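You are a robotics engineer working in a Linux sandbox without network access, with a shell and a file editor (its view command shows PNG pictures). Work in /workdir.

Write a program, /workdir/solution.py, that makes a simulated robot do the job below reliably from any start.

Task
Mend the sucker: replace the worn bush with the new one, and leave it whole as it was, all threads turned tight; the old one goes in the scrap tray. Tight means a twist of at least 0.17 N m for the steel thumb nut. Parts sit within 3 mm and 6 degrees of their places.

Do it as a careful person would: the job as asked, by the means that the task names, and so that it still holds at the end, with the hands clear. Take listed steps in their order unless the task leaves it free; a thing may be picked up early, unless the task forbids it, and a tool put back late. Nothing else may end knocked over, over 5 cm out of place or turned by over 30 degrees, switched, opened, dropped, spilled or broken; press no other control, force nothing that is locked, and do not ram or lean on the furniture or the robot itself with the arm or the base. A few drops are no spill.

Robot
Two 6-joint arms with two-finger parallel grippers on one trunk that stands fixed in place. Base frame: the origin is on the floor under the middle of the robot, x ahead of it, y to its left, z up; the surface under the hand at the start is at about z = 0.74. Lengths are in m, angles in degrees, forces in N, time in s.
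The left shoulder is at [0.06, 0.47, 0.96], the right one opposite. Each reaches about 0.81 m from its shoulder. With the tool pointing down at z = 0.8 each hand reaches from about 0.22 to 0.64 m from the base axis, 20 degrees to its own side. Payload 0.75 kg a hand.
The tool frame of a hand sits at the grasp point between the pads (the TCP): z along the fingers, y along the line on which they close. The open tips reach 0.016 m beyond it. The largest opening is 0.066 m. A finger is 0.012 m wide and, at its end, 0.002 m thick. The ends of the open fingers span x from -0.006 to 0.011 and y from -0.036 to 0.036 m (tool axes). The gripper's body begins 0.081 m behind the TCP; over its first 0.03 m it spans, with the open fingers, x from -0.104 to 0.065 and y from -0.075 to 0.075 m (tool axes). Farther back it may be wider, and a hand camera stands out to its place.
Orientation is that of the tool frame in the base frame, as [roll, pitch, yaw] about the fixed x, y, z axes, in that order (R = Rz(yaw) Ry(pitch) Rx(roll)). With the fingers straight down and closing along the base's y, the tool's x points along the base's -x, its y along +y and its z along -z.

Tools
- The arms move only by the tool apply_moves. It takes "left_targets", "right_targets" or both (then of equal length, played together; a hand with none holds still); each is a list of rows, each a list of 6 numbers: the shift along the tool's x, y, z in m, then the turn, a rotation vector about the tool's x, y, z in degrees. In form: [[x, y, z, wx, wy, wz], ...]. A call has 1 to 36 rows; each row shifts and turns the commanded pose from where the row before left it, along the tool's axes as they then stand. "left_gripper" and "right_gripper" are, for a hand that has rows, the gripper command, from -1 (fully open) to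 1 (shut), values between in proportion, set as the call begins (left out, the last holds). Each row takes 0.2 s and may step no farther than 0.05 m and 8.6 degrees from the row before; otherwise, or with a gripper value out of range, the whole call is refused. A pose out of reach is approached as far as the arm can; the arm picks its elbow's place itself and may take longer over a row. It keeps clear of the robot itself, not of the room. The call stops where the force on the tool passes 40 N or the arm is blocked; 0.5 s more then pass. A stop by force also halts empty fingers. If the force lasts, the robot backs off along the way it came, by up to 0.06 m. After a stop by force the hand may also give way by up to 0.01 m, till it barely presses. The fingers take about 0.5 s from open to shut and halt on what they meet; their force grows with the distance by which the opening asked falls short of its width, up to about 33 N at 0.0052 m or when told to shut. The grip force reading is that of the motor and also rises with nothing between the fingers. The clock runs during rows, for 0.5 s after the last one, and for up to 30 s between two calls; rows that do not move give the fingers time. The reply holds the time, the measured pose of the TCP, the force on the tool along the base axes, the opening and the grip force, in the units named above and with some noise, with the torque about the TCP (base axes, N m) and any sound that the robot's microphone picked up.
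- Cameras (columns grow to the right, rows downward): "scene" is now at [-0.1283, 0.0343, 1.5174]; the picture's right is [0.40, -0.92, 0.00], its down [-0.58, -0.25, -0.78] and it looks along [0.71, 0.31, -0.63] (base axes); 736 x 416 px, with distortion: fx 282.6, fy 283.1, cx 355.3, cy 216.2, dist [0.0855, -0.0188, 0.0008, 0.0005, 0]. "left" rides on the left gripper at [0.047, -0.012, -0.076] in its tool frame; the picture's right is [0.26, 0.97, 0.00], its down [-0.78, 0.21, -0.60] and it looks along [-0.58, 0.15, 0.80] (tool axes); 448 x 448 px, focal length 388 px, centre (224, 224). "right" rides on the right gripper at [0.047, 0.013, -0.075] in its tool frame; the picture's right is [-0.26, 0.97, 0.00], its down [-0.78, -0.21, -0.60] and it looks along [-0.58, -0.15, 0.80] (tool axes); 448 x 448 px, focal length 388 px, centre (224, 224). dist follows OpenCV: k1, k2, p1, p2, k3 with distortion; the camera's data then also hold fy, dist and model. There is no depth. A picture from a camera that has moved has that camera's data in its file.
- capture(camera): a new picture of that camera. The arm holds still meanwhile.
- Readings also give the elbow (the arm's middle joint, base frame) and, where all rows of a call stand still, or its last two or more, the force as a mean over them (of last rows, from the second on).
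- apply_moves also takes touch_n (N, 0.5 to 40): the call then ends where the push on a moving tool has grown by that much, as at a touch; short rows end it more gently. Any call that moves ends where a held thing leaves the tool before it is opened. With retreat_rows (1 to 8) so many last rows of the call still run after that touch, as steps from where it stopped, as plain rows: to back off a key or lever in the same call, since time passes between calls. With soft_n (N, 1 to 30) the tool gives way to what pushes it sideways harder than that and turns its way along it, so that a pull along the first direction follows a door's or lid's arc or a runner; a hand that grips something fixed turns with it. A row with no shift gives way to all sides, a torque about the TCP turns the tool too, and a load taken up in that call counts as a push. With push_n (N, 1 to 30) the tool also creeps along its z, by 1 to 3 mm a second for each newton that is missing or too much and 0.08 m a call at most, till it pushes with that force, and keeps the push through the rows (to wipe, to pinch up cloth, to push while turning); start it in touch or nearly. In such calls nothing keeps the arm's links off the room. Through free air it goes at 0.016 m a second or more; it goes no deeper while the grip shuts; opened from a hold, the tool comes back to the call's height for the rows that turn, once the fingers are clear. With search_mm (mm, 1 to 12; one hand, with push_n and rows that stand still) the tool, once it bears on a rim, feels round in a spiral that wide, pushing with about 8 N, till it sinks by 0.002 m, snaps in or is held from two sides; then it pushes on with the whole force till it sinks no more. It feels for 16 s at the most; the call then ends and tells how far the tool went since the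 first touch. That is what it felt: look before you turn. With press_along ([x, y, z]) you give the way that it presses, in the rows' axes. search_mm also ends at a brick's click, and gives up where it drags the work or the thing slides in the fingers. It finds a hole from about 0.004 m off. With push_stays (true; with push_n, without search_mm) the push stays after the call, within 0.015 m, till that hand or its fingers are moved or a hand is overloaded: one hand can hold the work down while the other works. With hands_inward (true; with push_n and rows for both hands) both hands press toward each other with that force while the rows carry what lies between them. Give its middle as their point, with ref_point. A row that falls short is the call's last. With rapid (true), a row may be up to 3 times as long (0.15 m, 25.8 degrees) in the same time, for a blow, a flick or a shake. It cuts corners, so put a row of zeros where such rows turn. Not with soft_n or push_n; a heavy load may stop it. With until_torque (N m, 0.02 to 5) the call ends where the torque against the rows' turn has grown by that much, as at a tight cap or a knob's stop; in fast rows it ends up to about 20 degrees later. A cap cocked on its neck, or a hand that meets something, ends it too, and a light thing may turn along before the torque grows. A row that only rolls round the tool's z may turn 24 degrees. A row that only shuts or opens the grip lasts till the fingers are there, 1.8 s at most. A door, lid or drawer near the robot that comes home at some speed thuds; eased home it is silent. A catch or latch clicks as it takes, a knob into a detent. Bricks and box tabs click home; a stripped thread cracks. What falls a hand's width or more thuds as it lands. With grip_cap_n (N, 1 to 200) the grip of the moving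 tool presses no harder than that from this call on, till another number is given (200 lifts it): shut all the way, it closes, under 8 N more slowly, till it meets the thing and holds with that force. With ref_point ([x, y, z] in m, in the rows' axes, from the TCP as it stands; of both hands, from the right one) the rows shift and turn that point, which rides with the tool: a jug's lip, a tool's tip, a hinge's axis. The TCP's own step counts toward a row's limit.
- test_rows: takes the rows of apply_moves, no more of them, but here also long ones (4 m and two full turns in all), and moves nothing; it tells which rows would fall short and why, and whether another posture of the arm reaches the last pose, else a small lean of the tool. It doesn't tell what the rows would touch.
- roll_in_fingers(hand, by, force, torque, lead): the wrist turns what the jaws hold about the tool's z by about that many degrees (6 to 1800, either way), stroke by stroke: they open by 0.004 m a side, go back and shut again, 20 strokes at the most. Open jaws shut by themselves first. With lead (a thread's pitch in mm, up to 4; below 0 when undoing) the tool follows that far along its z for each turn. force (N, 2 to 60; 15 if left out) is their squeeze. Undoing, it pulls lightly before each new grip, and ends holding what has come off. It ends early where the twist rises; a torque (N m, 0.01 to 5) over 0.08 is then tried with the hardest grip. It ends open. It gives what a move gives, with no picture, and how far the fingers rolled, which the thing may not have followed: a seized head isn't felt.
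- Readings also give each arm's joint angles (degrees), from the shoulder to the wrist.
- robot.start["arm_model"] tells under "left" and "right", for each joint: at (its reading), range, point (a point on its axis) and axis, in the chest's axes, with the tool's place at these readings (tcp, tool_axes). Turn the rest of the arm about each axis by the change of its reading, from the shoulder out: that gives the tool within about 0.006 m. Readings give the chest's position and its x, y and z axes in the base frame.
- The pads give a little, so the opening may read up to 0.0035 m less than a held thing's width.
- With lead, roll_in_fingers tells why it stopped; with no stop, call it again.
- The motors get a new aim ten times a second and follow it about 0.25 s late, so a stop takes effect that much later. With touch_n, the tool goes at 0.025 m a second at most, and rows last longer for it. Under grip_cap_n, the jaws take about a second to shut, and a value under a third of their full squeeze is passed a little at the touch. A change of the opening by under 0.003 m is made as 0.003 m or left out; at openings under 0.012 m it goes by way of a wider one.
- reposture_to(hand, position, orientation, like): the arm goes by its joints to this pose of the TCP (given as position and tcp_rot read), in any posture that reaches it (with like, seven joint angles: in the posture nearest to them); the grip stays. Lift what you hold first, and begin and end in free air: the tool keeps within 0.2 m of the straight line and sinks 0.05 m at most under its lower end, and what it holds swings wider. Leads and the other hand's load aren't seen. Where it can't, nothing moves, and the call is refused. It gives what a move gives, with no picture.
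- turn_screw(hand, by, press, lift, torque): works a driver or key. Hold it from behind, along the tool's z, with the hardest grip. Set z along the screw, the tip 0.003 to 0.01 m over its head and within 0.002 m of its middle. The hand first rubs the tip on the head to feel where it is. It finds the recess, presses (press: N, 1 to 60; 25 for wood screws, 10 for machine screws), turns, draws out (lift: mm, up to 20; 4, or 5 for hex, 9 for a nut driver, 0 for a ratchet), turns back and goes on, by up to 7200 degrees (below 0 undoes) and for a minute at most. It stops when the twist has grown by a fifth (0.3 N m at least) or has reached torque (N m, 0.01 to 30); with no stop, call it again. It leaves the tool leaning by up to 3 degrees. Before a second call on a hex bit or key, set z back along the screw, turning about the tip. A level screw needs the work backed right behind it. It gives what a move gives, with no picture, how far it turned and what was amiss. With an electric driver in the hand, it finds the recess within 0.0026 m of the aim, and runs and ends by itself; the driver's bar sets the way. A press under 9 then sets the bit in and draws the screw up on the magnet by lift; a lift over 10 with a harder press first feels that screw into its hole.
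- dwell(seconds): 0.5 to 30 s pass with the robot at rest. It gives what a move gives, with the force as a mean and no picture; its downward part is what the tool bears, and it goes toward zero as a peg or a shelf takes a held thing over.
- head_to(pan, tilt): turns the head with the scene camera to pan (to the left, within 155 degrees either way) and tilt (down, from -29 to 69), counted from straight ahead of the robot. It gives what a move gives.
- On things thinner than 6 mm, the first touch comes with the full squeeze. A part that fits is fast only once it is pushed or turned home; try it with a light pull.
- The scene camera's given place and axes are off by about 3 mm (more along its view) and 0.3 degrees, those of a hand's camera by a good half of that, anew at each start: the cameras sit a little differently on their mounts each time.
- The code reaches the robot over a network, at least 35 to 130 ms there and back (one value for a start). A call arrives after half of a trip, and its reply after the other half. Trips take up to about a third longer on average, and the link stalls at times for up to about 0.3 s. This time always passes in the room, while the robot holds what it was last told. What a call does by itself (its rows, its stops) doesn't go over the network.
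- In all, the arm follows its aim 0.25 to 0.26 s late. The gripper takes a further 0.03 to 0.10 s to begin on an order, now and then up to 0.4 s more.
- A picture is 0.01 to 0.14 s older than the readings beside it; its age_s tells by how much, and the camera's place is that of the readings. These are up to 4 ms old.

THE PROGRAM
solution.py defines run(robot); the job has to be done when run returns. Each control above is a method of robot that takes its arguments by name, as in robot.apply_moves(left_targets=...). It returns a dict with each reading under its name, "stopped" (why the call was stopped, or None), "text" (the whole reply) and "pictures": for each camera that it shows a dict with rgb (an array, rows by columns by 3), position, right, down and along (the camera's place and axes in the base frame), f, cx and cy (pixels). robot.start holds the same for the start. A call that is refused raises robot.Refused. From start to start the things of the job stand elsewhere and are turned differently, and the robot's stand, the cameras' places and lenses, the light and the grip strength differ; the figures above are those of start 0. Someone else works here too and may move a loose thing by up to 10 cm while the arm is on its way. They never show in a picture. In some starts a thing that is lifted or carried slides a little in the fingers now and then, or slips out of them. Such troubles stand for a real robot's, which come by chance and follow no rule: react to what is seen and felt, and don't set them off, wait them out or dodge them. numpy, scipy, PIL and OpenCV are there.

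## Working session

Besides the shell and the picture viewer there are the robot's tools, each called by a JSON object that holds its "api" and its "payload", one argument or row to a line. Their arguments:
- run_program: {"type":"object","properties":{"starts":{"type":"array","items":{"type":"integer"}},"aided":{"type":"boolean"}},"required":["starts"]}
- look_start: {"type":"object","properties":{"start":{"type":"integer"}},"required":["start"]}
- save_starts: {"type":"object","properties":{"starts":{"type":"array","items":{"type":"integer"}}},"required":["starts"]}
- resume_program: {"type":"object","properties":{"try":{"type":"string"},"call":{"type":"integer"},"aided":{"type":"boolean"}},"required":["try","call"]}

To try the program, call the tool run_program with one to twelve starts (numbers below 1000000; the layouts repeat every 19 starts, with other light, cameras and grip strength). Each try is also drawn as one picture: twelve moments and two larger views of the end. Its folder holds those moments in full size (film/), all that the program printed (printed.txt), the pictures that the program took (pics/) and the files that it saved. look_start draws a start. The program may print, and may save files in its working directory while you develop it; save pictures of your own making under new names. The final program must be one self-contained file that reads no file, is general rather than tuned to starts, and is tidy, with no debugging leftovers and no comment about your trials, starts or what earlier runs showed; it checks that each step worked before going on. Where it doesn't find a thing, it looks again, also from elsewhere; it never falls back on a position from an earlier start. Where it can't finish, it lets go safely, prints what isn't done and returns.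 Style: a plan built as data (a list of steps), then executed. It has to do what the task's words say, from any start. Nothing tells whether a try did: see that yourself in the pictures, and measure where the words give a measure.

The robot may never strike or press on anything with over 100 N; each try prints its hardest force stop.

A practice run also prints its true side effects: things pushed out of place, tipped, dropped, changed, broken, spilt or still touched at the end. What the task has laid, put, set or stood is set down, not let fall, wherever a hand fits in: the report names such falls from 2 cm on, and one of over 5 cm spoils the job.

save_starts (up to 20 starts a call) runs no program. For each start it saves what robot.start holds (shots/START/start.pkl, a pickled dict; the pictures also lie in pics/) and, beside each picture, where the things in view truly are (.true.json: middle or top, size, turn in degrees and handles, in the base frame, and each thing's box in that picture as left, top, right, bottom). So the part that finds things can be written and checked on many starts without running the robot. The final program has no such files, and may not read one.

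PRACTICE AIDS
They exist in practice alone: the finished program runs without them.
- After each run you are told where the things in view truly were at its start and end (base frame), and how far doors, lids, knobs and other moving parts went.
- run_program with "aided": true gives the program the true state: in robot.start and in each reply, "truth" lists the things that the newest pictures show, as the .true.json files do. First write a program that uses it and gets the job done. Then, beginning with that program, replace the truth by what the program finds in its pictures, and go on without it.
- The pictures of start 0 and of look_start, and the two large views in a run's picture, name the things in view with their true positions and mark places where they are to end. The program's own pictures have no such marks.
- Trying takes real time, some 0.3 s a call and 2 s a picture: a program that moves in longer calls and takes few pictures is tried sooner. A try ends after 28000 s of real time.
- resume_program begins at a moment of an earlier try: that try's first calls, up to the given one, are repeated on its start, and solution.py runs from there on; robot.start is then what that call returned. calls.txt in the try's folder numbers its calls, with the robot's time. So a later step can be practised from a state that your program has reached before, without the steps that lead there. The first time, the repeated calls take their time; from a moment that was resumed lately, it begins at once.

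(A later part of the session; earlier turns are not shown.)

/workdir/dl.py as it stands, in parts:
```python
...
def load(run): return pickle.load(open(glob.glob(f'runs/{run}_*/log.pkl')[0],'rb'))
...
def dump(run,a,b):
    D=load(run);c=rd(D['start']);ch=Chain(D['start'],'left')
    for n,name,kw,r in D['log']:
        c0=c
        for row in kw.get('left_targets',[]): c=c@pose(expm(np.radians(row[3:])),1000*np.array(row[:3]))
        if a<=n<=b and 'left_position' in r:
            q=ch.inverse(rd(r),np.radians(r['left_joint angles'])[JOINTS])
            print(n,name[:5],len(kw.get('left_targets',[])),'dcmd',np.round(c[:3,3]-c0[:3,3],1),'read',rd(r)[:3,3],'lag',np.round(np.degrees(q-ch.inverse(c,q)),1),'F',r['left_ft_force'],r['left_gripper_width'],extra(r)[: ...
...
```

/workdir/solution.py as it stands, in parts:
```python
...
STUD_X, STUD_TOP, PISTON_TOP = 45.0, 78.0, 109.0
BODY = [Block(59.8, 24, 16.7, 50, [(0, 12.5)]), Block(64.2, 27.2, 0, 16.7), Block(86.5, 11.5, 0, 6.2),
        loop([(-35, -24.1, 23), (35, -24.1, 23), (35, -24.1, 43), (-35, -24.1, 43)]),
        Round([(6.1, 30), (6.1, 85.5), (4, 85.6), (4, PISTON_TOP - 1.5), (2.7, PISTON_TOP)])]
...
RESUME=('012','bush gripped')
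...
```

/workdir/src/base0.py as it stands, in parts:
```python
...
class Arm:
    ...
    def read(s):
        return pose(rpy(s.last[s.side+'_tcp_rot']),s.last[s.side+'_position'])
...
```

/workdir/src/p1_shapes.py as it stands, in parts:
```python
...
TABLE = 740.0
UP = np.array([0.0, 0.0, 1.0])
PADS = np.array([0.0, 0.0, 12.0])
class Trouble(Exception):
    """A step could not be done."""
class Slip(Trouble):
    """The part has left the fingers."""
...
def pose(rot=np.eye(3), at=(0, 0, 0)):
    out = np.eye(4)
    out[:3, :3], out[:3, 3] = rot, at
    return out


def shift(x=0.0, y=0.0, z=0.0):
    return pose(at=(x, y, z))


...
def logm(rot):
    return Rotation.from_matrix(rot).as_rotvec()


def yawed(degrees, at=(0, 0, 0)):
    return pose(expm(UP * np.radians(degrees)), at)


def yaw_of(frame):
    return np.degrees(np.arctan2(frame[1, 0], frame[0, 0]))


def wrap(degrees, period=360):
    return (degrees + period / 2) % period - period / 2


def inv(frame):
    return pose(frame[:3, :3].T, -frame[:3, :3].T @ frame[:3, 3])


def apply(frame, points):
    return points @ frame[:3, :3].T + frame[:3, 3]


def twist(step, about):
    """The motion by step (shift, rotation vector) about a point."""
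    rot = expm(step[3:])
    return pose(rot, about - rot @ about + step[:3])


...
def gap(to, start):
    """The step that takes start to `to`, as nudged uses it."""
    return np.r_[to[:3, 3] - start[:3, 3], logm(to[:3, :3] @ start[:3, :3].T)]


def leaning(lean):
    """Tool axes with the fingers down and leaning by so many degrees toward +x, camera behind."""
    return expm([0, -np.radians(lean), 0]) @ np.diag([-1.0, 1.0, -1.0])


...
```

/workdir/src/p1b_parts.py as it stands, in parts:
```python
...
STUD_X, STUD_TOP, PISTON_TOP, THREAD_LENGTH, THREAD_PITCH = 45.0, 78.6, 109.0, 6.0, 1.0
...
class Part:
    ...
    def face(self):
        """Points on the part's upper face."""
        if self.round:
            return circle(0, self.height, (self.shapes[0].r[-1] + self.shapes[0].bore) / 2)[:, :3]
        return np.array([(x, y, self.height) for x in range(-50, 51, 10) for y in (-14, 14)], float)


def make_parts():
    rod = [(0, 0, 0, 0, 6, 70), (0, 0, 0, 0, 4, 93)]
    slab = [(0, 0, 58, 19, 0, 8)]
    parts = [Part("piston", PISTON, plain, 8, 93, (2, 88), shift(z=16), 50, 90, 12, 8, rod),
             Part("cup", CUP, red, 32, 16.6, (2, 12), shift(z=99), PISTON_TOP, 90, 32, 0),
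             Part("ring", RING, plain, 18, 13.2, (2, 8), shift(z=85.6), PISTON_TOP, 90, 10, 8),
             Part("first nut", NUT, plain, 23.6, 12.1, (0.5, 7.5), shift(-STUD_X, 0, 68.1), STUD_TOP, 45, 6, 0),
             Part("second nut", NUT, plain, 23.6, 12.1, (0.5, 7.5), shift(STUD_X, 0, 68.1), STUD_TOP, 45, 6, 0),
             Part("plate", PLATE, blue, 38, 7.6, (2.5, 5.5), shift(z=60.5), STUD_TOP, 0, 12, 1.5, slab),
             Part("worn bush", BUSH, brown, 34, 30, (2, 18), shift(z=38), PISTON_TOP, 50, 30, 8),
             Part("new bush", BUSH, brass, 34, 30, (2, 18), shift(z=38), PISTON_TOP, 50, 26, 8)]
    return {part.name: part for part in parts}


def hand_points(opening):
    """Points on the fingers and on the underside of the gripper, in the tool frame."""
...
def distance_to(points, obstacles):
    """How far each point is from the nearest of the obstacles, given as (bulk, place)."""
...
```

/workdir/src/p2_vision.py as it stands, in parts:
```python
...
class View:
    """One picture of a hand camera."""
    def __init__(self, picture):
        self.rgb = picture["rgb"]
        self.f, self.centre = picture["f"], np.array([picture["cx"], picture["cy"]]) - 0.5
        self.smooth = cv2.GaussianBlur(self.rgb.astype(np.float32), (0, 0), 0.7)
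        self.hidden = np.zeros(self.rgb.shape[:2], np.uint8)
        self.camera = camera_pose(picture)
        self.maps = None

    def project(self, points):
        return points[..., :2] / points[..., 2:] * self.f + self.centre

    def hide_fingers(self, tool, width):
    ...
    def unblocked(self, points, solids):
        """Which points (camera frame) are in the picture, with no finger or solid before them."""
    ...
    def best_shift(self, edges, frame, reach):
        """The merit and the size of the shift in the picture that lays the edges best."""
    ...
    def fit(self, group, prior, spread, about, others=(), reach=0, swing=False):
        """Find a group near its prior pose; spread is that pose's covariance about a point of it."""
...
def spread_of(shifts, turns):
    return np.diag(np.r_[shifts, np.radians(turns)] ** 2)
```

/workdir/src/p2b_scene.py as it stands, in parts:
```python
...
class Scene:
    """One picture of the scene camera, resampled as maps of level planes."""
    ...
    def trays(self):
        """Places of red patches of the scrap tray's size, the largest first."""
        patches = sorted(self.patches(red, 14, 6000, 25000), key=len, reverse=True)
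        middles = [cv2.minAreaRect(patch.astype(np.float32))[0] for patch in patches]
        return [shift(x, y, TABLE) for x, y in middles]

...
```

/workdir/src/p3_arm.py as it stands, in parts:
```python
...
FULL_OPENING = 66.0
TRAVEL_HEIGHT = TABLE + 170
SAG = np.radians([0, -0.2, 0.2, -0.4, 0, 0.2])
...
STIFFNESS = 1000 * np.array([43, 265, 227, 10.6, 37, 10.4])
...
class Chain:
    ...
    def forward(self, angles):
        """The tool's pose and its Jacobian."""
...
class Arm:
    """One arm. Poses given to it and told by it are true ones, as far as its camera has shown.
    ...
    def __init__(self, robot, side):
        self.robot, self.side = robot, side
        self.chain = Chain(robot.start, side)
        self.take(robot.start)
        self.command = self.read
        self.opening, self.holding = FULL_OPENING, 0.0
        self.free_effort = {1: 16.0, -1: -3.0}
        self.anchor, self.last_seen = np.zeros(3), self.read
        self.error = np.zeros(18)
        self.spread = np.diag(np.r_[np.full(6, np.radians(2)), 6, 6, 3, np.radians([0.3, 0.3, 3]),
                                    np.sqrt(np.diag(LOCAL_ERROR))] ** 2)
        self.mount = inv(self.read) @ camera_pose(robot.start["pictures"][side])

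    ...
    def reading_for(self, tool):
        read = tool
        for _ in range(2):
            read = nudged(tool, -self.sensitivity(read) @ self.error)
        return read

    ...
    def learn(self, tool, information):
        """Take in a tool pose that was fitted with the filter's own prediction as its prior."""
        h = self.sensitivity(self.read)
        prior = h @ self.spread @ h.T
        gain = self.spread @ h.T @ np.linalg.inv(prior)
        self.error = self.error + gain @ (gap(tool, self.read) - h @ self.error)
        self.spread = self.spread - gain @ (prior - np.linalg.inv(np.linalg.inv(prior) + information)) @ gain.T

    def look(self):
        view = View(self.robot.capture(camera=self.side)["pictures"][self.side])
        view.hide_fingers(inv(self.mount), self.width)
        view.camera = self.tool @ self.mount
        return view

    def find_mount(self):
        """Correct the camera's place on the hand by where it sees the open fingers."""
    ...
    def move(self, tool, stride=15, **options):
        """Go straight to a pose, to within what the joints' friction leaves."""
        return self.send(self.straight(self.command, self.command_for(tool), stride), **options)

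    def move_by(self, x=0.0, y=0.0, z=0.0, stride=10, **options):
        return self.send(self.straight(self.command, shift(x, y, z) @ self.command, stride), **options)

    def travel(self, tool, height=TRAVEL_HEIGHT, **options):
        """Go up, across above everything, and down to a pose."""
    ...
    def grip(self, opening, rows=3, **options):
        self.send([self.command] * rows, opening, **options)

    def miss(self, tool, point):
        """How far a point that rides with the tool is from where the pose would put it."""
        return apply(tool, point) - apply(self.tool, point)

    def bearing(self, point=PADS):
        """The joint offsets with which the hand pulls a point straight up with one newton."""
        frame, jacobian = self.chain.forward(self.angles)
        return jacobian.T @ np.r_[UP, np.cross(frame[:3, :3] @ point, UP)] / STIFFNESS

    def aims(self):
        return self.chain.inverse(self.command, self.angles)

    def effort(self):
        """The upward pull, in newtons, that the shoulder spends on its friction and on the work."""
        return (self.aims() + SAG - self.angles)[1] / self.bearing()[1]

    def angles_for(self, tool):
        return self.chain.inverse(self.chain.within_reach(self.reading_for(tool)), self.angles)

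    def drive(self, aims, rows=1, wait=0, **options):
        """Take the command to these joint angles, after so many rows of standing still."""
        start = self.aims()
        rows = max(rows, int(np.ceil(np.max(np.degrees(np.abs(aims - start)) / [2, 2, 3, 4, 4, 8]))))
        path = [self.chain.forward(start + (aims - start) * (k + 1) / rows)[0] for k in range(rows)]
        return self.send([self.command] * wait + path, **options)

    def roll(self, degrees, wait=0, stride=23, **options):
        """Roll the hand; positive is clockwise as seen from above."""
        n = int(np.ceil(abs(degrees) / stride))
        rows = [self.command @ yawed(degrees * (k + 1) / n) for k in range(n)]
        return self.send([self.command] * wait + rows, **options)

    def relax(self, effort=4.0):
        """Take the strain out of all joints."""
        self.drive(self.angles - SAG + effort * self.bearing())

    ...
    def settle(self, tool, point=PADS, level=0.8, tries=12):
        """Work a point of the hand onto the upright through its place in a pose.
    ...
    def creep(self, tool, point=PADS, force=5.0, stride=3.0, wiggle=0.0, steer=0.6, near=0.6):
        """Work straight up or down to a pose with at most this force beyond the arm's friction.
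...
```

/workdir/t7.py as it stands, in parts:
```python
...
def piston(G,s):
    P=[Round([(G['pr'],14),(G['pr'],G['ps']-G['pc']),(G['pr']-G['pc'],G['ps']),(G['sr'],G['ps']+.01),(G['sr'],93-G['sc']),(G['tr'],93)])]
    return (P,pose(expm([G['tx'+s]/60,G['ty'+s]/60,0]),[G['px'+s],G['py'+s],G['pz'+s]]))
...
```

View /workdir/v/a.png

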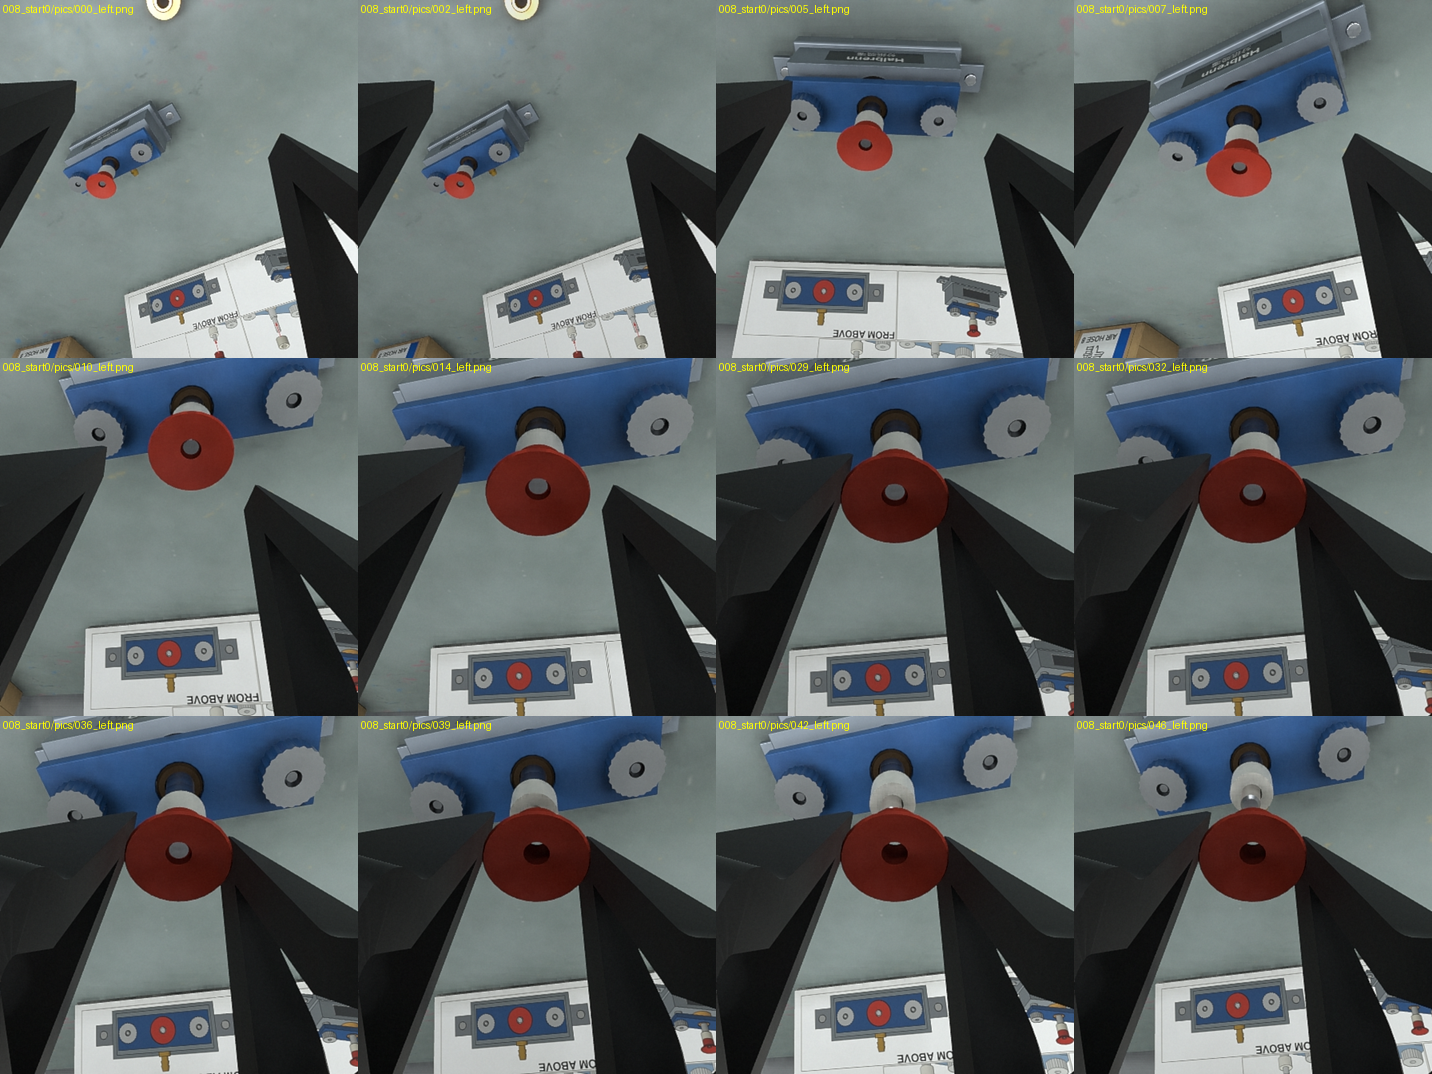

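```bash
cd /workdir && cat > src/p4_eyes.py <<'EOF'


# ---------------------------------------------------------------- what is where

ON_BENCH = spread_of([4, 4, 3], [1.2, 1.2, 6])
ON_PIN = spread_of([1, 1, 2], [1.5, 1.5, 1])
IN_FINGERS = spread_of([2, 1, 2], [3, 5, 2])
PISTON_PLAY = spread_of([0.4, 0.4, 2], [2.5, 2.5, 1])


def upright(frame):
    return yawed(yaw_of(frame), frame[:3, 3])


def bearing_of(point, origin):
    return np.degrees(np.arctan2(point[1] - origin[1], point[0] - origin[0]))


class Bench:
    """The robot's knowledge of the bench, and the looking that keeps it true."""

    def __init__(self, robot):
        self.robot = robot
        self.arms = {side: Arm(robot, side) for side in ("left", "right")}
        self.arm, self.helper = self.arms.values()
        self.parts = make_parts()
        self.piston = self.parts["piston"]
        self.sucker = self.tray = self.room = None
        self.held, self.hold, self.lean = None, None, 0

    def seat_of(self, part, rise=0.0):
        return self.sucker @ shift(z=rise) @ part.seat

    def rise_of(self, part):
        return part.place[2, 3] - self.seat_of(part)[2, 3]

    def known_parts(self, but=None):
        if self.held:
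            self.held.place = self.arm.tool @ self.hold
        return [part for part in self.parts.values() if part.place is not None and part is not but]

    def obstacles(self, but=None):
        things = [(BODY_BULK, self.sucker)] + [(part.bulk, part.place) for part in self.known_parts(but)]
        return things + ([] if self.tray is None else [(TRAY_BULK, self.tray)])

    def solids(self, view, but):
        """All that may hide a part, in the camera's frame."""
        things = [(BODY, self.sucker)] + [(part.shapes, part.place) for part in self.known_parts(but)]
        return [(shapes, inv(view.camera) @ place) for shapes, place in things]

    def sight(self, rough=False):
        """Take a picture, and correct the arm's readings by the sucker if it shows."""
        arm = self.arm
        doubt = arm.doubt()
        view = arm.look()
        parts = self.known_parts()
        group = [(BODY, np.eye(4))] + [(p.shapes, inv(self.sucker) @ p.place) for p in parts if p.firm]
        loose = [(p.shapes, inv(view.camera) @ p.place) for p in parts if not p.firm]
        axes = np.kron(np.eye(2), self.sucker[:3, :3])
        found = view.fit(group, inv(view.camera) @ self.sucker, axes.T @ doubt @ axes,
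                         apply(inv(self.sucker), arm.tool[:3, 3]), loose, 80 if rough else 10, rough)
        view.anchored = found.score > 0.3 and found.count > 100
        if view.anchored:
            arm.learn(self.sucker @ inv(found.frame) @ inv(arm.mount), axes @ found.information @ axes.T)
            view.camera = arm.tool @ arm.mount
        if self.held:
            self.see_held(view)
        return view

    def best_fit(self, part, view, places, spread, about, reach=0):
        """The part's pose in the camera's frame, if it shows near one of the places."""
        solids = self.solids(view, part)
        fits = [view.fit([(part.shapes, np.eye(4))], inv(view.camera) @ place, spread, about, solids, reach)
                for place in places]
        for found in sorted(fits, key=lambda fit: -fit.score * np.sqrt(fit.count)):
            if found.score > 0.35 and view.share(apply(found.frame, part.face()), part.colour) > 0.5:
                return found.frame
        return None

    def see_held(self, view):
        """Find how the held part sits in the fingers."""
        part = self.held
        frame = self.best_fit(part, view, [self.arm.tool @ self.hold], IN_FINGERS, UP * part.grip[1], 16)
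        if frame is not None:
            self.hold = self.arm.mount @ frame
        part.place = self.arm.tool @ self.hold

    def locate(self, part, view):
        """Find a part on its pin or near its last known place on the bench."""
        if part is self.piston:
            places = [part.place] + [self.seat_of(part, rise) for rise in (0, 4, 8, 12)]
            frame = self.best_fit(part, view, places, PISTON_PLAY, UP * 10)
        elif part.mounted:
            places = [part.place] + [self.seat_of(part, rise) for rise in (0, 3, 6, 9)]
            frame = self.best_fit(part, view, places, ON_PIN, part.middle)
        else:
            frame = self.best_fit(part, view, [upright(part.place)], ON_BENCH, part.middle, 24)
        if frame is not None:
            part.place = view.camera @ frame
        return frame is not None

    def scan(self, part, view):
        """Search a whole picture for a part that stands on the bench."""
        rests = [yawed(yaw) for yaw in ([0] if part.round else range(0, 180, 12))]
        found = []
        for point in view.ground_points(TABLE + part.height / 2, 48):
            for rest in rests:
                frame = inv(view.camera) @ shift(*point[:2], TABLE) @ rest
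                edges = view.edges([(part.shapes, np.eye(4))], frame)
                if len(edges) > 30:
                    merit, by = view.best_shift(edges[::1 + len(edges) // 150], frame, 26)
                    pixel = view.project(apply(frame, part.middle)) + by
                    found.append((merit, shift(*view.ground_at(pixel, point[2])[:2], TABLE) @ rest))
        taken = self.obstacles(part)
        places = [place for _, place in sorted(found, key=lambda pair: -pair[0])
                  if distance_to(place[None, :3, 3], taken)[0] > 4]
        frame = self.best_fit(part, view, places[:10], ON_BENCH, part.middle)
        if frame is not None:
            part.place, part.mounted = view.camera @ frame, False
        return frame is not None

    def look_at(self, point, distance, turn=0, rough=False):
        """Look at a point from so far, turned by so much from the arm's own bearing."""
        arm = self.arm
        for lean in (0, 10, 20, 30):
            tool = yawed(bearing_of(point, arm.chain.shoulder) + turn) @ pose(leaning(lean))
            tool[:3, 3] = point - apply(tool @ arm.mount, np.array([0, -0.15, 1]) * distance)
            tool[2, 3] = max(tool[2, 3], TRAVEL_HEIGHT)
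            if arm.chain.spare(tool) > 0:
                break
        arm.travel(tool, **({} if self.held else {"opening": FULL_OPENING}))
        return self.sight(rough)

    def search(self, part):
        """Look for a part all round where it was last known to be."""
        last = (self.sucker if part.place is None else part.place)[:3, 3] * [1, 1, 0] + UP * TABLE
        rounds = [(0, 0, 260, turn) for turn in (0, 50, -50)]
        rounds += [(x, y, 280, 0) for x, y in ((100, 0), (0, 150), (-130, 0), (0, -150), (-130, 150), (-130, -150))]
        for x, y, distance, turn in rounds:
            view = self.look_at(last + [x, y, 0], distance, turn)
            if part.place is not None and self.locate(part, view) or self.scan(part, view):
                return
        raise Trouble(f"the {part.name} is nowhere to be seen")

    def scene(self):
        return Scene(self.robot.capture(camera="scene")["pictures"]["scene"])

    def calibrate(self):
        """Find the error of the working arm's readings by looking at the sucker from two sides."""
        arm = self.arm
        arm.anchor = self.sucker[:3, 3]
        target = arm.anchor + UP * 60
        seen = [self.look_at(target, 280, 0, rough=True).anchored]
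        arm.find_mount()
        seen += [self.look_at(target, 210, turn, rough=True).anchored for turn in (-40, 20)]
        return sum(seen) >= 2
EOF
cat > src/p5_hands.py <<'EOF'


# ---------------------------------------------------------------- handling the parts

GAPE = 15.0
NUT_OPENING = 33.0
TIGHT = 0.3


class Hands(Bench):
    """Taking, carrying, fitting and turning parts."""

    def tool_for(self, place, heading, hold=None):
        """The tool's pose with the held part upright at a place."""
        return yawed(heading, place[:3, 3]) @ inv(self.hold if hold is None else hold)

    def stance(self, part, place, leans=range(0, 36, 3), at_seat=False):
        """The best heading and lean of the hand for having a part at a place, and what they cost."""
        arm = self.arm
        radial = bearing_of(place[:3, 3], arm.chain.shoulder)
        headings = radial + np.arange(-90, 91, 15)
        if not part.round and not (self.held and not at_seat):
            headings = [radial + wrap(yaw_of(place) - radial, 180)]
        elif at_seat and part.swing < 90:
            middle = self.middle_heading(place)
            headings = middle + np.arange(-part.swing, part.swing + 1, 5)
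        points, obstacles = hand_points(part.width + GAPE), self.obstacles(part)
        rise = max(0, part.pin + 10 - part.seat[2, 3]) if at_seat else 15
        error = arm.reading_for(self.tool_for(place, radial, part.hold(0)))[:3, 3]
        error = error - self.tool_for(place, radial, part.hold(0))[:3, 3]
        options = []
        for lean in leans:
            for heading in headings:
                tool = self.tool_for(place, heading, part.hold(lean))
                spare = min(arm.chain.spare(shift(*error + UP * up) @ tool) for up in (0, rise))
                clear = 20 if at_seat else distance_to(apply(tool, points), obstacles).min()
                cost = lean + 0.05 * abs(heading - radial) + 3 * max(0, 10 - spare) + 3 * max(0, 12 - clear)
                options.append((cost, heading, lean))
        return min(options)

    def middle_heading(self, place):
        """The way along the sucker's x axis that is nearer to the arm's own bearing."""
        radial = bearing_of(place[:3, 3], self.arm.chain.shoulder)
        return radial + wrap(yaw_of(self.sucker) - radial, 180)

    def reach_for(self, part, leans=range(0, 36, 3)):
        """Put the open fingers round a part."""
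        arm = self.arm
        for _ in range(4):
            if part.place is None:
                self.search(part)
            _, heading, lean = self.stance(part, part.place, leans, part.mounted)
            hold, planned = part.hold(lean), part.place
            above = max(30, part.height - part.grip[1] + 18, part.pin - part.seat[2, 3] if part.mounted else 0)
            arm.travel(shift(z=above) @ self.grasp(part, heading, hold), opening=part.width + GAPE)
            view = self.sight()
            if not self.locate(part, view) and (part.mounted or not self.scan(part, view)):
                self.search(part)
            elif np.linalg.norm(gap(part.place, planned)[:2]) < 12:
                arm.move(shift(z=above) @ self.grasp(part, heading, hold))
                arm.move(shift(z=8) @ self.grasp(part, heading, hold), stride=8)
                if self.locate(part, self.sight()):
                    tool = self.grasp(part, heading, hold)
                    if arm.creep(tool, force=3, near=1) < 2.5:
                        arm.settle(tool, level=1.0)
                        self.hold, self.lean = hold, lean
                        return tool
        raise Trouble(f"the fingers could not be put round the {part.name}")

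    def grasp(self, part, heading, hold):
        """The tool's pose for taking a part where it is now."""
        if not part.round:
            heading += wrap(yaw_of(part.place) - heading, 180)
        return self.tool_for(shift(*apply(part.place, UP * part.grip[1]) - UP * part.grip[1]), heading, hold)

    def shut_on(self, part):
        arm = self.arm
        arm.grip(0)
        if not part.width - 4.5 < arm.width < part.width + 1.5:
            arm.grip(part.width + GAPE)
            raise Slip(f"the fingers missed the {part.name}")
        arm.relax()
        arm.holding = arm.width
        self.held, part.firm = part, False

    def let_go(self, above=30):
        """Open the fingers and draw them up."""
        arm, part = self.arm, self.held
        arm.relax()
        part.place, self.held, arm.holding = arm.tool @ self.hold, None, 0.0
        arm.grip(part.width + GAPE)
        arm.move_by(z=above, stride=8)

    def pick_up(self, part, leans=range(0, 36, 3)):
        tool = self.reach_for(part, leans)
        self.shut_on(part)
        if part.mounted:
            self.draw_off(part, tool)
        else:
            self.arm.move_by(z=25, stride=8)

    def draw_off(self, part, tool):
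        """Lift the held part off its pin."""
        arm = self.arm
        top = apply(self.piston.place, UP * self.piston.height)[2] if part.pin == PISTON_TOP else TABLE + part.pin
        rise = top + 5 - part.place[2, 3]
        if arm.creep(shift(z=rise) @ tool, force=part.force, stride=4, wiggle=part.wiggle, near=2) > 4:
            self.let_go(rise)
            raise Slip(f"the {part.name} did not come off")
        part.mounted = False

    def free_spot(self, part, near, arms):
        """The bare place nearest to a point where the arms can easily set down or take a part."""
        cells, room = Scene.GRID[::3, ::3].reshape(-1, 2), self.room[::3, ::3].ravel()
        points = np.c_[cells, np.full(len(cells), TABLE)]
        clear = np.minimum(room, distance_to(points, self.obstacles(part)))
        cost = np.linalg.norm(cells - near[:2], axis=1) + 20 * np.maximum(0, part.radius + 42 - clear)
        cost += 20 * np.maximum(0, 125 - np.linalg.norm(cells - self.sucker[:2, 3], axis=1))
        for arm in arms:
            cost += 5 * np.maximum(0, np.abs(np.linalg.norm(cells - arm.chain.shoulder[:2], axis=1) - 440) - 120)
        return shift(*points[cost.argmin()])

    def set_down(self, place, play=4):
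        """Stand the held part at a place, by feel."""
        arm, part = self.arm, self.held
        _, heading, _ = self.stance(part, place, [self.lean])
        arm.travel(shift(z=12 + play) @ self.tool_for(place, heading))
        self.sight()
        left = arm.creep(shift(z=-play) @ self.tool_for(place, heading), self.hold[:3, 3], force=2)
        if left > 2 * play + 4:
            raise Trouble(f"something is in the way of the {part.name}")
        self.let_go()
        part.place = shift(z=place[2, 3] - part.place[2, 3]) @ upright(part.place)

    def park(self):
        """Stand the held part on the bench, between the sucker and the robot."""
        part = self.held
        toward = yawed(bearing_of(self.arm.chain.shoulder, self.sucker[:3, 3]), self.sucker[:3, 3])
        self.set_down(self.free_spot(part, apply(toward, np.array([125, 0, 0])), [self.arm]))
        if not self.locate(part, self.sight()):
            self.search(part)

    def pin_of(self, part, view):
        """The top of the pin that a part goes over, as a place."""
        if part.pin == PISTON_TOP:
            self.locate(self.piston, view)
            return self.piston.place @ shift(z=self.piston.height)
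        return self.seat_of(part, part.pin - part.seat[2, 3])

    def thread_on(self, part, heading, depth):
        """Bring the held part over its pin and so far down it."""
        arm = self.arm
        view = self.sight()
        for k in range(9):
            pin = self.pin_of(part, view)
            arm.creep(self.tool_for(shift(z=2) @ pin, heading), self.hold[:3, 3], force=3, near=1)
            view = self.sight()
            aside = yawed(137 * k) @ shift(0.5 * np.sqrt(k))
            pin = shift(*aside[:3, 3]) @ self.pin_of(part, view)
            arm.settle(self.tool_for(pin, heading), self.hold[:3, 3], level=0.4)
            left = arm.creep(self.tool_for(shift(z=-depth) @ pin, heading), self.hold[:3, 3], force=2, stride=2,
                             wiggle=min(part.wiggle, 4))
            view = self.sight()
            if part.place[2, 3] < self.pin_of(part, view)[2, 3] - 2.5:
                part.mounted = True
                return
        raise Trouble(f"the {part.name} does not go onto its pin")

    def push_home(self, part, heading):
        """Work the held part down its pin into its seat."""
        arm = self.arm
        for k in range(9):
            aside = yawed(137 * k) @ shift(0.7 * np.sqrt(k))
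            seat = shift(*aside[:3, 3]) @ self.seat_of(part, -1.5)
            force = part.force * min(1, (k + 1) / 4)
            arm.creep(self.tool_for(seat, heading), self.hold[:3, 3], force=force, wiggle=part.wiggle)
            self.sight()
            if self.rise_of(part) < 1.2:
                return
            arm.relax()
        raise Trouble(f"the {part.name} does not go home")
EOF
python3 - <<'EOF'
s=open('/workdir/src/p2_vision.py').read()
s=s.replace('''        self.maps = None

    def project(self, points):
        return points[..., :2] / points[..., 2:] * self.f + self.centre
''','''        self.maps, self.anchored = None, False

    def project(self, points):
        return points[..., :2] / points[..., 2:] * self.f + self.centre

    def ground_at(self, pixel, height):
        """The point at a height that shows at a pixel."""
        ray = self.camera[:3, :3] @ np.r_[(pixel - self.centre) / self.f, 1]
        return self.camera[:3, 3] + ray * (height - self.camera[2, 3]) / min(ray[2], -1e-3)

    def ground_points(self, height, step):
        """Points at a height, so many pixels apart, that are near enough to show a part."""
        rows, columns = (range(step // 2, size, step) for size in self.hidden.shape)
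        points = [self.ground_at(np.array([x, y]), height) for y in rows for x in columns]
        return [point for point in points if np.linalg.norm(point - self.camera[:3, 3]) < 450]

    def share(self, points, colour):
        """The share of the visible points (camera frame) that have a colour."""
        x, y = np.round(self.project(points[self.unblocked(points, [])])).astype(int).T
        return colour(self.smooth[y, x]).mean() if len(x) else 0.0
''')
open('/workdir/src/p2_vision.py','w').write(s)
EOF
```

```text
(no output)
```

```bash
cd /workdir && cat >> src/p5_hands.py <<'EOF'

    def carry_to_pin(self, part):
        """Fetch a part and hold it over its pin; gives the hand's heading there."""
        arm, seat = self.arm, self.seat_of(part)
        lean = self.stance(part, seat, at_seat=True)[2]
        if self.held is not part:
            self.pick_up(part, range(lean, 36, 3))
        if self.lean > lean + 9:
            self.park()
            self.pick_up(part, range(lean, 36, 3))
        self.sight()
        heading = self.stance(part, seat, [self.lean], at_seat=True)[1]
        top = PISTON_TOP + self.rise_of(self.piston) if part.pin == PISTON_TOP or not part.round else part.pin
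        arm.travel(self.tool_for(self.seat_of(part, top + 14 - part.seat[2, 3]), heading))
        return heading

    def stroke_start(self, nut, heading, way):
        """The tool's pose where a stroke begins; way is 1 for doing up and -1 for undoing."""
        tool = self.tool_for(self.seat_of(nut, self.rise_of(nut)), heading, nut.hold(self.lean))
        return tool @ yawed(heading - self.middle_heading(nut.place) - 45 * way)

    def steady(self, tool):
        """Bring the open hand back to a pose, and leave it there without strain."""
        arm = self.arm
        for _ in range(4):
            if np.abs(arm.miss(tool, PADS)).max() < 1.2 and abs(yaw_of(inv(tool) @ arm.tool)) < 4:
                return
            arm.drive(arm.aims() + 0.8 * (arm.angles_for(tool) - arm.angles))

    def stroke(self, nut, heading, way, **options):
        """Give a nut a quarter turn; gives the twist that the wrist had at its end."""
        arm = self.arm
        self.steady(self.stroke_start(nut, heading, way))
        arm.roll(90 * way, wait=2, opening=0, **options)
        torque = way * arm.twisting()
        arm.roll(-90 * way, wait=2, opening=NUT_OPENING)
        rise = np.clip(self.rise_of(nut) - way * THREAD_PITCH / 4, 0, THREAD_LENGTH)
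        nut.place = self.seat_of(nut, rise)
        return torque
EOF
cat > src/p6_job.py <<'EOF'


# ---------------------------------------------------------------- the steps of the job
# Each step goes on from whatever state it finds, so that it can be tried again.

class Job(Hands):

    def stow(self, arm):
        """Draw an arm back before its own shoulder."""
        tool = pose(leaning(0), [330, arm.chain.shoulder[1] * 0.77, TABLE + 260])
        arm.travel(tool)

    def survey(self):
        """Find the sucker, the tray, the new bush and the bare parts of the bench."""
        scenes = [Scene(self.robot.start["pictures"]["scene"])]
        suckers = scenes[0].suckers()
        if not suckers:
            for arm in self.arms.values():
                self.stow(arm)
            scenes.append(self.scene())
            suckers = scenes[-1].suckers()
        if not suckers:
            raise Trouble("the sucker is nowhere to be seen")
        self.sucker = suckers[0]
        self.arm, self.helper = sorted(self.arms.values(), key=lambda arm: np.linalg.norm(arm.chain.shoulder - self.sucker[:3, 3]))
        self.stow(self.helper)
        scenes.append(self.scene())
        self.mount_all()
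        if not self.calibrate():
            raise Trouble("the hand's camera does not show the sucker")
        self.sucker = self.arm.shed_world_error() @ self.sucker
        self.mount_all()
        self.room = np.maximum(scenes[0].room(), scenes[-1].room())
        for scene in scenes:
            self.tray = next(iter(scene.trays()), self.tray)
            bushes = [place for place in scene.bushes() if 40 < np.linalg.norm(gap(place, self.sucker)[:2]) < 330]
            self.parts["new bush"].place = next(iter(bushes), self.parts["new bush"].place)

    def mount_all(self):
        for part in self.parts.values():
            if part.name != "new bush":
                part.place, part.mounted, part.firm = self.seat_of(part), True, True

    def take_off(self, name):
        part = self.parts[name]
        if name == "cup":
            self.piston.firm = self.parts["ring"].firm = False
        if part.mounted and self.held is not part:
            self.pick_up(part)
        if self.held:
            self.park()

    def press_piston(self):
        """Push the piston down into the body and set it upright."""
        arm, piston = self.arm, self.piston
        for _ in range(3):
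            if not self.locate(piston, self.look_at(self.sucker[:3, 3] + UP * 80, 150)):
                raise Trouble("the piston is not to be seen")
            tip = apply(inv(self.sucker) @ piston.place, UP * piston.height)
            if tip[2] < PISTON_TOP + 2 and np.hypot(*tip[:2]) < 4:
                return
            heading = yaw_of(self.reach_for(piston)) + 180
            self.shut_on(piston)
            arm.creep(self.tool_for(self.seat_of(piston, -1), heading), force=piston.force, wiggle=piston.wiggle)
            self.let_go()
            piston.place = self.seat_of(piston)
        raise Trouble("the piston does not go down")

    def unscrew(self, name):
        arm, nut = self.arm, self.parts[name]
        if nut.mounted:
            heading = yaw_of(self.reach_for(nut)) + 180
            nut.firm = False
            arm.relax()
            arm.roll(heading - self.middle_heading(nut.place) + 45, opening=NUT_OPENING)
            for k in range(int(4 * (THREAD_LENGTH - self.rise_of(nut)) / THREAD_PITCH) + 4):
                self.stroke(nut, heading, -1)
            self.locate(nut, self.sight())
            self.steady(self.stroke_start(nut, heading, -1))
            self.shut_on(nut)
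            arm.roll(self.middle_heading(nut.place) - 45 - heading)
            self.draw_off(nut, arm.tool)
        if self.held:
            self.park()

    def scrap(self, name):
        """Take a part off and put it in the scrap tray."""
        part = self.parts[name]
        if self.held is not part:
            self.pick_up(part)
        self.park()

    def put_on(self, name):
        part = self.parts[name]
        heading = self.carry_to_pin(part)
        self.thread_on(part, heading, 6)
        self.push_home(part, heading)
        self.let_go(PISTON_TOP + 10 - part.seat[2, 3])
        self.locate(part, self.sight())


PLAN = [
    (Job.survey,),
    (Job.take_off, "cup"),
    (Job.take_off, "ring"),
    (Job.press_piston,),
    (Job.unscrew, "first nut"),
    (Job.unscrew, "second nut"),
    (Job.take_off, "plate"),
    (Job.scrap, "worn bush"),
    (Job.press_piston,),
    (Job.put_on, "new bush"),
    (Job.put_on, "plate"),
]
EOF
python3 - <<'EOF'
s=open('/workdir/src/p3_arm.py').read()
s=s.replace('''    def look(self):''','''    def shed_world_error(self):
        """Drop the level misplacement of the world; gives the motion that makes up for it."""
        level = self.error[6:12] * [1, 1, 0, 0, 0, 1]
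        self.error[6:12] -= level
        return twist(-level, self.anchor)

    def look(self):''')
s=s.replace('''    def angles_for(self, tool):''','''    def twisting(self):
        """The clockwise twist, in N m, that the wrist spends on its friction and on the work."""
        sense = np.sign(self.chain.forward(self.angles)[1][3:, 5] @ self.read[:3, 2])
        return sense * (self.aims() + SAG - self.angles)[5] * STIFFNESS[5] / 1000

    def angles_for(self, tool):''')
open('/workdir/src/p3_arm.py','w').write(s)
EOF
cat > src/dev.py <<'EOF'

import pickle as _pickle, time as _time, copy as _copy, glob as _glob, traceback as _tb
np.set_printoptions(suppress=True, linewidth=200, precision=2)
DEV = dict(n=0, truth=None, log=[], fits=[], pics=[], marks={}, base=None, depth=0, job=None)
_trace = open('trace.txt', 'w')
def say(*a):
    print(f'{DEV["n"]:4d} ' + '  ' * DEV['depth'] + ' '.join(str(x) for x in a), file=_trace, flush=True)
def _r(x, k=1): return np.round(x, k)
def _rel(frame, point=np.zeros(3)):
    J = DEV['job']
    return apply(inv(J.sucker) @ frame, point) if J is not None and J.sucker is not None else apply(frame, point)
def _tilt(frame): return np.degrees(np.arccos(np.clip(frame[2, 2], -1, 1)))
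def _true(name):
    J = DEV['job']; out = []
    for t in DEV['truth'] or []:
        if 'centre' in t and name.split()[-1] in t['name'] and ('bush' not in name or name == t['name']):
            out.append((t['centre'], t))
    return out
def _truth_text(part):
    J = DEV['job']; c = _true(part.name)
    if not c or part.place is None: return ''
    t = min(c, key=lambda p: np.linalg.norm(1000 * np.array(p[0]) - part.place[:3, 3]))[1]
    S = DEV.get('true_sucker', J.sucker)
    return f"| true {_r(apply(inv(S), 1000 * np.array(t['centre']))[:2], 0)} foot {round(t['foot_top_z'][0] * 1000 - 740)} tilt {t['tilt']}"
class _Robot:
    def __init__(s, r, start): s._r = r; s.start = start; s.Refused = r.Refused
    def __getattr__(s, name):
        f = getattr(s._r, name)
        def call(**kw):
            DEV['n'] += 1
            r = f(**kw)
            if r.get('truth') and r.get('pictures'): DEV['truth'] = r['truth']
            DEV['log'].append((DEV['n'], name, kw, {k: v for k, v in r.items() if k != 'pictures'}))
            for cam, p in r.get('pictures', {}).items():
                DEV['pics'].append((DEV['n'], cam, {**p, 'rgb': cv2.imencode('.png', p['rgb'])[1]}))
            return r
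        return call
_send = Arm.send
def _logged_send(a, commands, opening=None, **o):
    try: return _send(a, commands, opening, **o)
    finally:
        J = DEV['job']; r = a.reply; s = a.side
        t = a.tool; pt = J.hold[:3, 3] if J.held and J.arm is a else PADS
        say(f". {'foot' if pt is not PADS else 'pads'} {_r(_rel(t, pt))} hd {wrap(yaw_of(t) + 180):.0f} lag {_r(np.degrees(a.angles - a.aims() - SAG))} eff {a.effort():.1f} w {a.width:.1f} g {r[s + '_grip_force']:.0f} F {_r(r[s + '_ft_force'], 0)} Tz {r[s + '_torque'][2]}",
            '!' + r['stopped'][:70] if r['stopped'] else '', '!HEARD ' + str(r['heard']) if r.get('heard') else '', '!REACH' if 'out of reach' in r['text'] else '')
Arm.send = _logged_send
_fit = View.fit
def _name(s):
    for k, v in globals().items():
        if v is s: return k
    return '?'
def _logged_fit(self, group, prior, spread, about, others=(), reach=0, swing=False):
    found = _fit(self, group, prior, spread, about, others, reach, swing)
    DEV['fits'].append(dict(n=DEV['pics'][-1][0] if DEV['pics'] else 0, group=[(_name(s), p) for s, p in group], others=[(_name(s), p) for s, p in others],
        prior=prior, spread=spread, about=about, reach=reach, swing=swing, frame=found.frame, score=found.score, count=found.count, hidden=np.packbits(self.hidden), camera=self.camera))
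    return found
View.fit = _logged_fit
def _short(v):
    if isinstance(v, Part): return v.name
    if isinstance(v, np.ndarray) and v.shape == (4, 4): return f'@{_r(_rel(v))}'
    if isinstance(v, (float, np.floating)): return f'{v:.2f}'
    if isinstance(v, tuple): return '(' + ','.join(_short(x) for x in v) + ')'
    if isinstance(v, (View, range, Scene)): return ''
    if isinstance(v, Arm): return v.side
    if isinstance(v, list): return '[..]'
    return str(v)
def _wrap(cls, name, before=True, after=None):
    f = getattr(cls, name)
    def g(s, *a, **k):
        if before: say(f'> {name}', *[_short(x) for x in a], *[f'{x}={_short(y)}' for x, y in k.items()])
        DEV['depth'] += before; n0 = len(DEV['fits']); t0 = s.arm.tool if isinstance(s, Bench) else None
        h0 = s.hold if isinstance(s, Bench) else None
        try: r = f(s, *a, **k)
        except Trouble as e:
            DEV['depth'] -= before; say(f'< {name} RAISED {type(e).__name__} {e}'); raise
        DEV['depth'] -= before
        if after: say(f'< {name}', after(s, a, r, DEV['fits'][n0:], t0, h0))
        return r
    setattr(cls, name, g)
def _best(fits):
    f = max(fits, key=lambda f: f['score'] * np.sqrt(f['count'])); return f"{f['score']:.2f}/{f['count']}"
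def _sight(s, a, r, fits, t0, h0):
    g = gap(s.arm.tool, t0)
    return f"{_best(fits[:1])} {'' if r.anchored else 'LOOSE'} corr {_r(g[:3])} {_r(np.degrees(g[3:]))}"
def _held(s, a, r, fits, t0, h0):
    p = s.held; d = inv(h0) @ s.hold; c = UP * p.grip[1]
    return f"{p.name} {_best(fits)} {'MISSED' if h0 is s.hold else ''} moved {_r(apply(d, c) - c)} {_r(np.degrees(logm(d[:3, :3])))} foot {_r(_rel(p.place))} tilt {_tilt(p.place):.1f} {_truth_text(p)}"
def _located(s, a, r, fits, t0, h0):
    p = a[0]
    return f"{p.name} {r} {_best(fits) if fits else ''} " + (f"foot {_r(_rel(p.place))} mid {_r(_rel(p.place, p.middle)[:2])} tilt {_tilt(p.place):.1f} {_truth_text(p)}" if p.place is not None else '')
_ret = lambda s, a, r, *_: _short(r)
_wrap(Bench, 'sight', False, _sight); _wrap(Bench, 'see_held', False, _held); _wrap(Bench, 'locate', False, _located); _wrap(Bench, 'scan', False, _located)
for _n in ('creep', 'settle'): _wrap(Arm, _n, True, _ret)
_wrap(Arm, 'find_mount', False, lambda s, a, r, fits, *_: f'{r} {_best(fits)}')
for _n in ('stance', 'free_spot'): _wrap(Hands, _n, False, _ret)
_wrap(Hands, 'stroke', False, _ret)
for _c, _skip in ((Bench, ('search', 'calibrate', 'look_at')), (Hands, ('reach_for', 'let_go', 'draw_off', 'set_down', 'thread_on', 'push_home', 'carry_to_pin'))):
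    for _n in _skip:
        if hasattr(_c, _n): _wrap(_c, _n)
def _plain(v):
    if isinstance(v, Part): return ('#part', v.name)
    if isinstance(v, Arm): return ('#arm', v.side)
    return _copy.deepcopy(v)
def mark(job, name):
    DEV['marks'][name] = dict(n=DEV['n'], truth=DEV['truth'], true_sucker=DEV.get('true_sucker'),
        job={k: _plain(v) for k, v in vars(job).items() if k not in ('robot', 'arms', 'parts')},
        arms={s: {k: _plain(v) for k, v in vars(a).items() if k not in ('robot', 'chain')} for s, a in job.arms.items()},
        parts={n: {k: _plain(v) for k, v in vars(p).items() if k in ('place', 'mounted', 'firm', 'done')} for n, p in job.parts.items()})
    say(f'== {name} @call {DEV["n"]} clock {job.arm.reply["clock"]}')
def restore(job):
    m = DEV['base']
    def live(v):
        if isinstance(v, tuple) and len(v) == 2 and isinstance(v[0], str):
            if v[0] == '#part': return job.parts[v[1]]
            if v[0] == '#arm': return job.arms[v[1]]
        return v
    for k, v in m['job'].items(): setattr(job, k, live(v))
    for s, d in m['arms'].items():
        for k, v in d.items(): setattr(job.arms[s], k, live(v))
    for n, d in m['parts'].items():
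        for k, v in d.items(): setattr(job.parts[n], k, live(v))
    DEV['truth'] = m['truth']
    if m['true_sucker'] is not None: DEV['true_sucker'] = m['true_sucker']
_init = Job.__init__
def _job_init(job, robot):
    _init(job, robot); DEV['job'] = job
    if DEV['base']: restore(job)
    else:
        for t in robot.start.get('truth') or []:
            if t['name'] == 'blue cover plate' and 'centre' in t: DEV['true_sucker'] = yawed(t['yaw'], [1000 * t['centre'][0], 1000 * t['centre'][1], TABLE])
Job.__init__ = _job_init
def _marked(k, f):
    def g(job, *a):
        if k not in DEV['marks']:
            mark(job, k); print(f'{k} {f.__name__} {a} @{DEV["n"]}', end='; ')
        say('#####', f.__name__, *a); DEV['depth'] = 0
        try: return f(job, *a)
        except Trouble as e:
            say('STEP RAISED', e); print(f'[{DEV["n"]}: {e}]', end=' '); raise
    g.__name__ = f.__name__; g.__doc__ = f.__doc__
    return g
_run = run
def run(robot):
    t = _time.time()
    start = robot.start
    PLAN[:] = [(_marked(k, step[0]), *step[1:]) for k, step in enumerate(PLAN)][:globals().get('UPTO', 99)]
    if 'arm_model' not in start or start.get('clock', 0) > 0.5:
        old = _pickle.load(open(_glob.glob(f'/workdir/runs/{RESUME[0]}_*/log.pkl')[0], 'rb'))
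        start = old['start']; DEV['base'] = old['marks'][RESUME[1]]; DEV['n'] = DEV['base']['n']
        PLAN[:] = PLAN[RESUME[2] if len(RESUME) > 2 else RESUME[1]:]
    try:
        _run(_Robot(robot, start))
        mark(DEV['job'], 'end')
    except Exception:
        say(_tb.format_exc()); print(_tb.format_exc()[-900:])
    finally:
        print('\ncalls', DEV['n'], 'pictures', len(DEV['pics']), 'real', round(_time.time() - t), 'clock', DEV['job'].arm.reply['clock'])
        DEV['start'] = start; DEV['job'] = None
        _pickle.dump(DEV, open('log.pkl', 'wb'))
EOF
cat > src/p7_run.py <<'EOF'


def run(robot):
    job = Job(robot)
    for step, *arguments in PLAN:
        step(job, *arguments)
EOF
cat > build.sh <<'EOF'
#!/bin/bash
# usage: build.sh            final program
#        build.sh 'PY'       practice build with extra settings
cd /workdir
cat src/p1_shapes.py src/p1b_parts.py src/p2_vision.py src/p2b_scene.py src/p3_arm.py src/p4_eyes.py src/p5_hands.py src/p6_job.py src/p7_run.py > solution.py
if [ $# -gt 0 ]; then echo "$1" >> solution.py; cat src/dev.py >> solution.py; fi
python3 -c "import solution" && rm -rf trace.txt __pycache__
EOF
./build.sh 'UPTO=4'
```

```text
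(no output)
```

{"api": "run_program", "payload": {
  "starts": [0],
  "aided": true
}}

```text
start 0: the program ran to its end; ended at 40 s after 30 calls; force stops 1, the hardest at 40 N; side effects: none; picture: runs/015_start0/film.png
truly, at the start (base frame, m): sucker piston middle [0.509, 0.255, 0.802], turned -45.0 degrees; new bush middle [0.333, 0.271, 0.755], turned 20.0 degrees; blue cover plate middle [0.509, 0.255, 0.804], turned -45.0 degrees; white spacer ring middle [0.509, 0.255, 0.832], turned -45.0 degrees; steel thumb nut middle [0.477, 0.286, 0.814], turned -45.0 degrees; steel thumb nut middle [0.541, 0.223, 0.814], turned -45.0 degrees; red sucker cup middle [0.509, 0.255, 0.847], turned -45.0 degrees; worn bush middle [0.509, 0.255, 0.793], turned -45.0 degrees; scrap tray top [0.516, -0.134, 0.744], turned -56.0 degrees; scrap tray middle [0.516, -0.134, 0.752], turned -56.0 degrees
truly, at the end (base frame, m): sucker piston middle [0.509, 0.255, 0.802], turned -44.0 degrees; new bush middle [0.333, 0.271, 0.755], turned 20.0 degrees; blue cover plate middle [0.509, 0.255, 0.804], turned -45.0 degrees; white spacer ring middle [0.509, 0.255, 0.832], turned -50.0 degrees; steel thumb nut middle [0.477, 0.286, 0.814], turned -45.0 degrees; steel thumb nut middle [0.541, 0.223, 0.814], turned -45.0 degrees; red sucker cup middle [0.509, 0.255, 0.847], turned -44.0 degrees; worn bush middle [0.509, 0.255, 0.793], turned -45.0 degrees; scrap tray top [0.516, -0.134, 0.744], turned -56.0 degrees; leaflet middle [0.749, 0.534, 0.873], turned -44.0 degrees; scrap tray middle [0.516, -0.134, 0.752], turned -56.0 degrees
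0 survey () @0; 1 take_off ('cup',) @9; [30: the cup did not come off] Traceback (most recent call last):
  File "solution.py", line 1519, in run
    _run(_Robot(robot, start))
    ~~~~^^^^^^^^^^^^^^^^^^^^^^
  File "solution.py", line 1366, in run
    step(job, *arguments)
    ~~~~^^^^^^^^^^^^^^^^^
  File "solution.py", line 1504, in g
    try: return f(job, *a)
                ~^^^^^^^^^
  File "solution.py", line 1295, in take_off
    self.pick_up(part)
    ~~~~~~~~~~~~^^^^^^
  File "solution.py", line 1124, in pick_up
    self.draw_off(part, tool)
    ~~~~~~~~~~~~~^^^^^^^^^^^^
  File "solution.py", line 1440, in g
    try: r = f(s, *a, **k)
             ~^^^^^^^^^^^^
  File "solution.py", line 1135, in draw_off
    raise Slip(f"the {part.name} did not come off")
<run_path>.Slip: the cup did not come off


calls 30 pictures 7 real 38 clock 40.1
```

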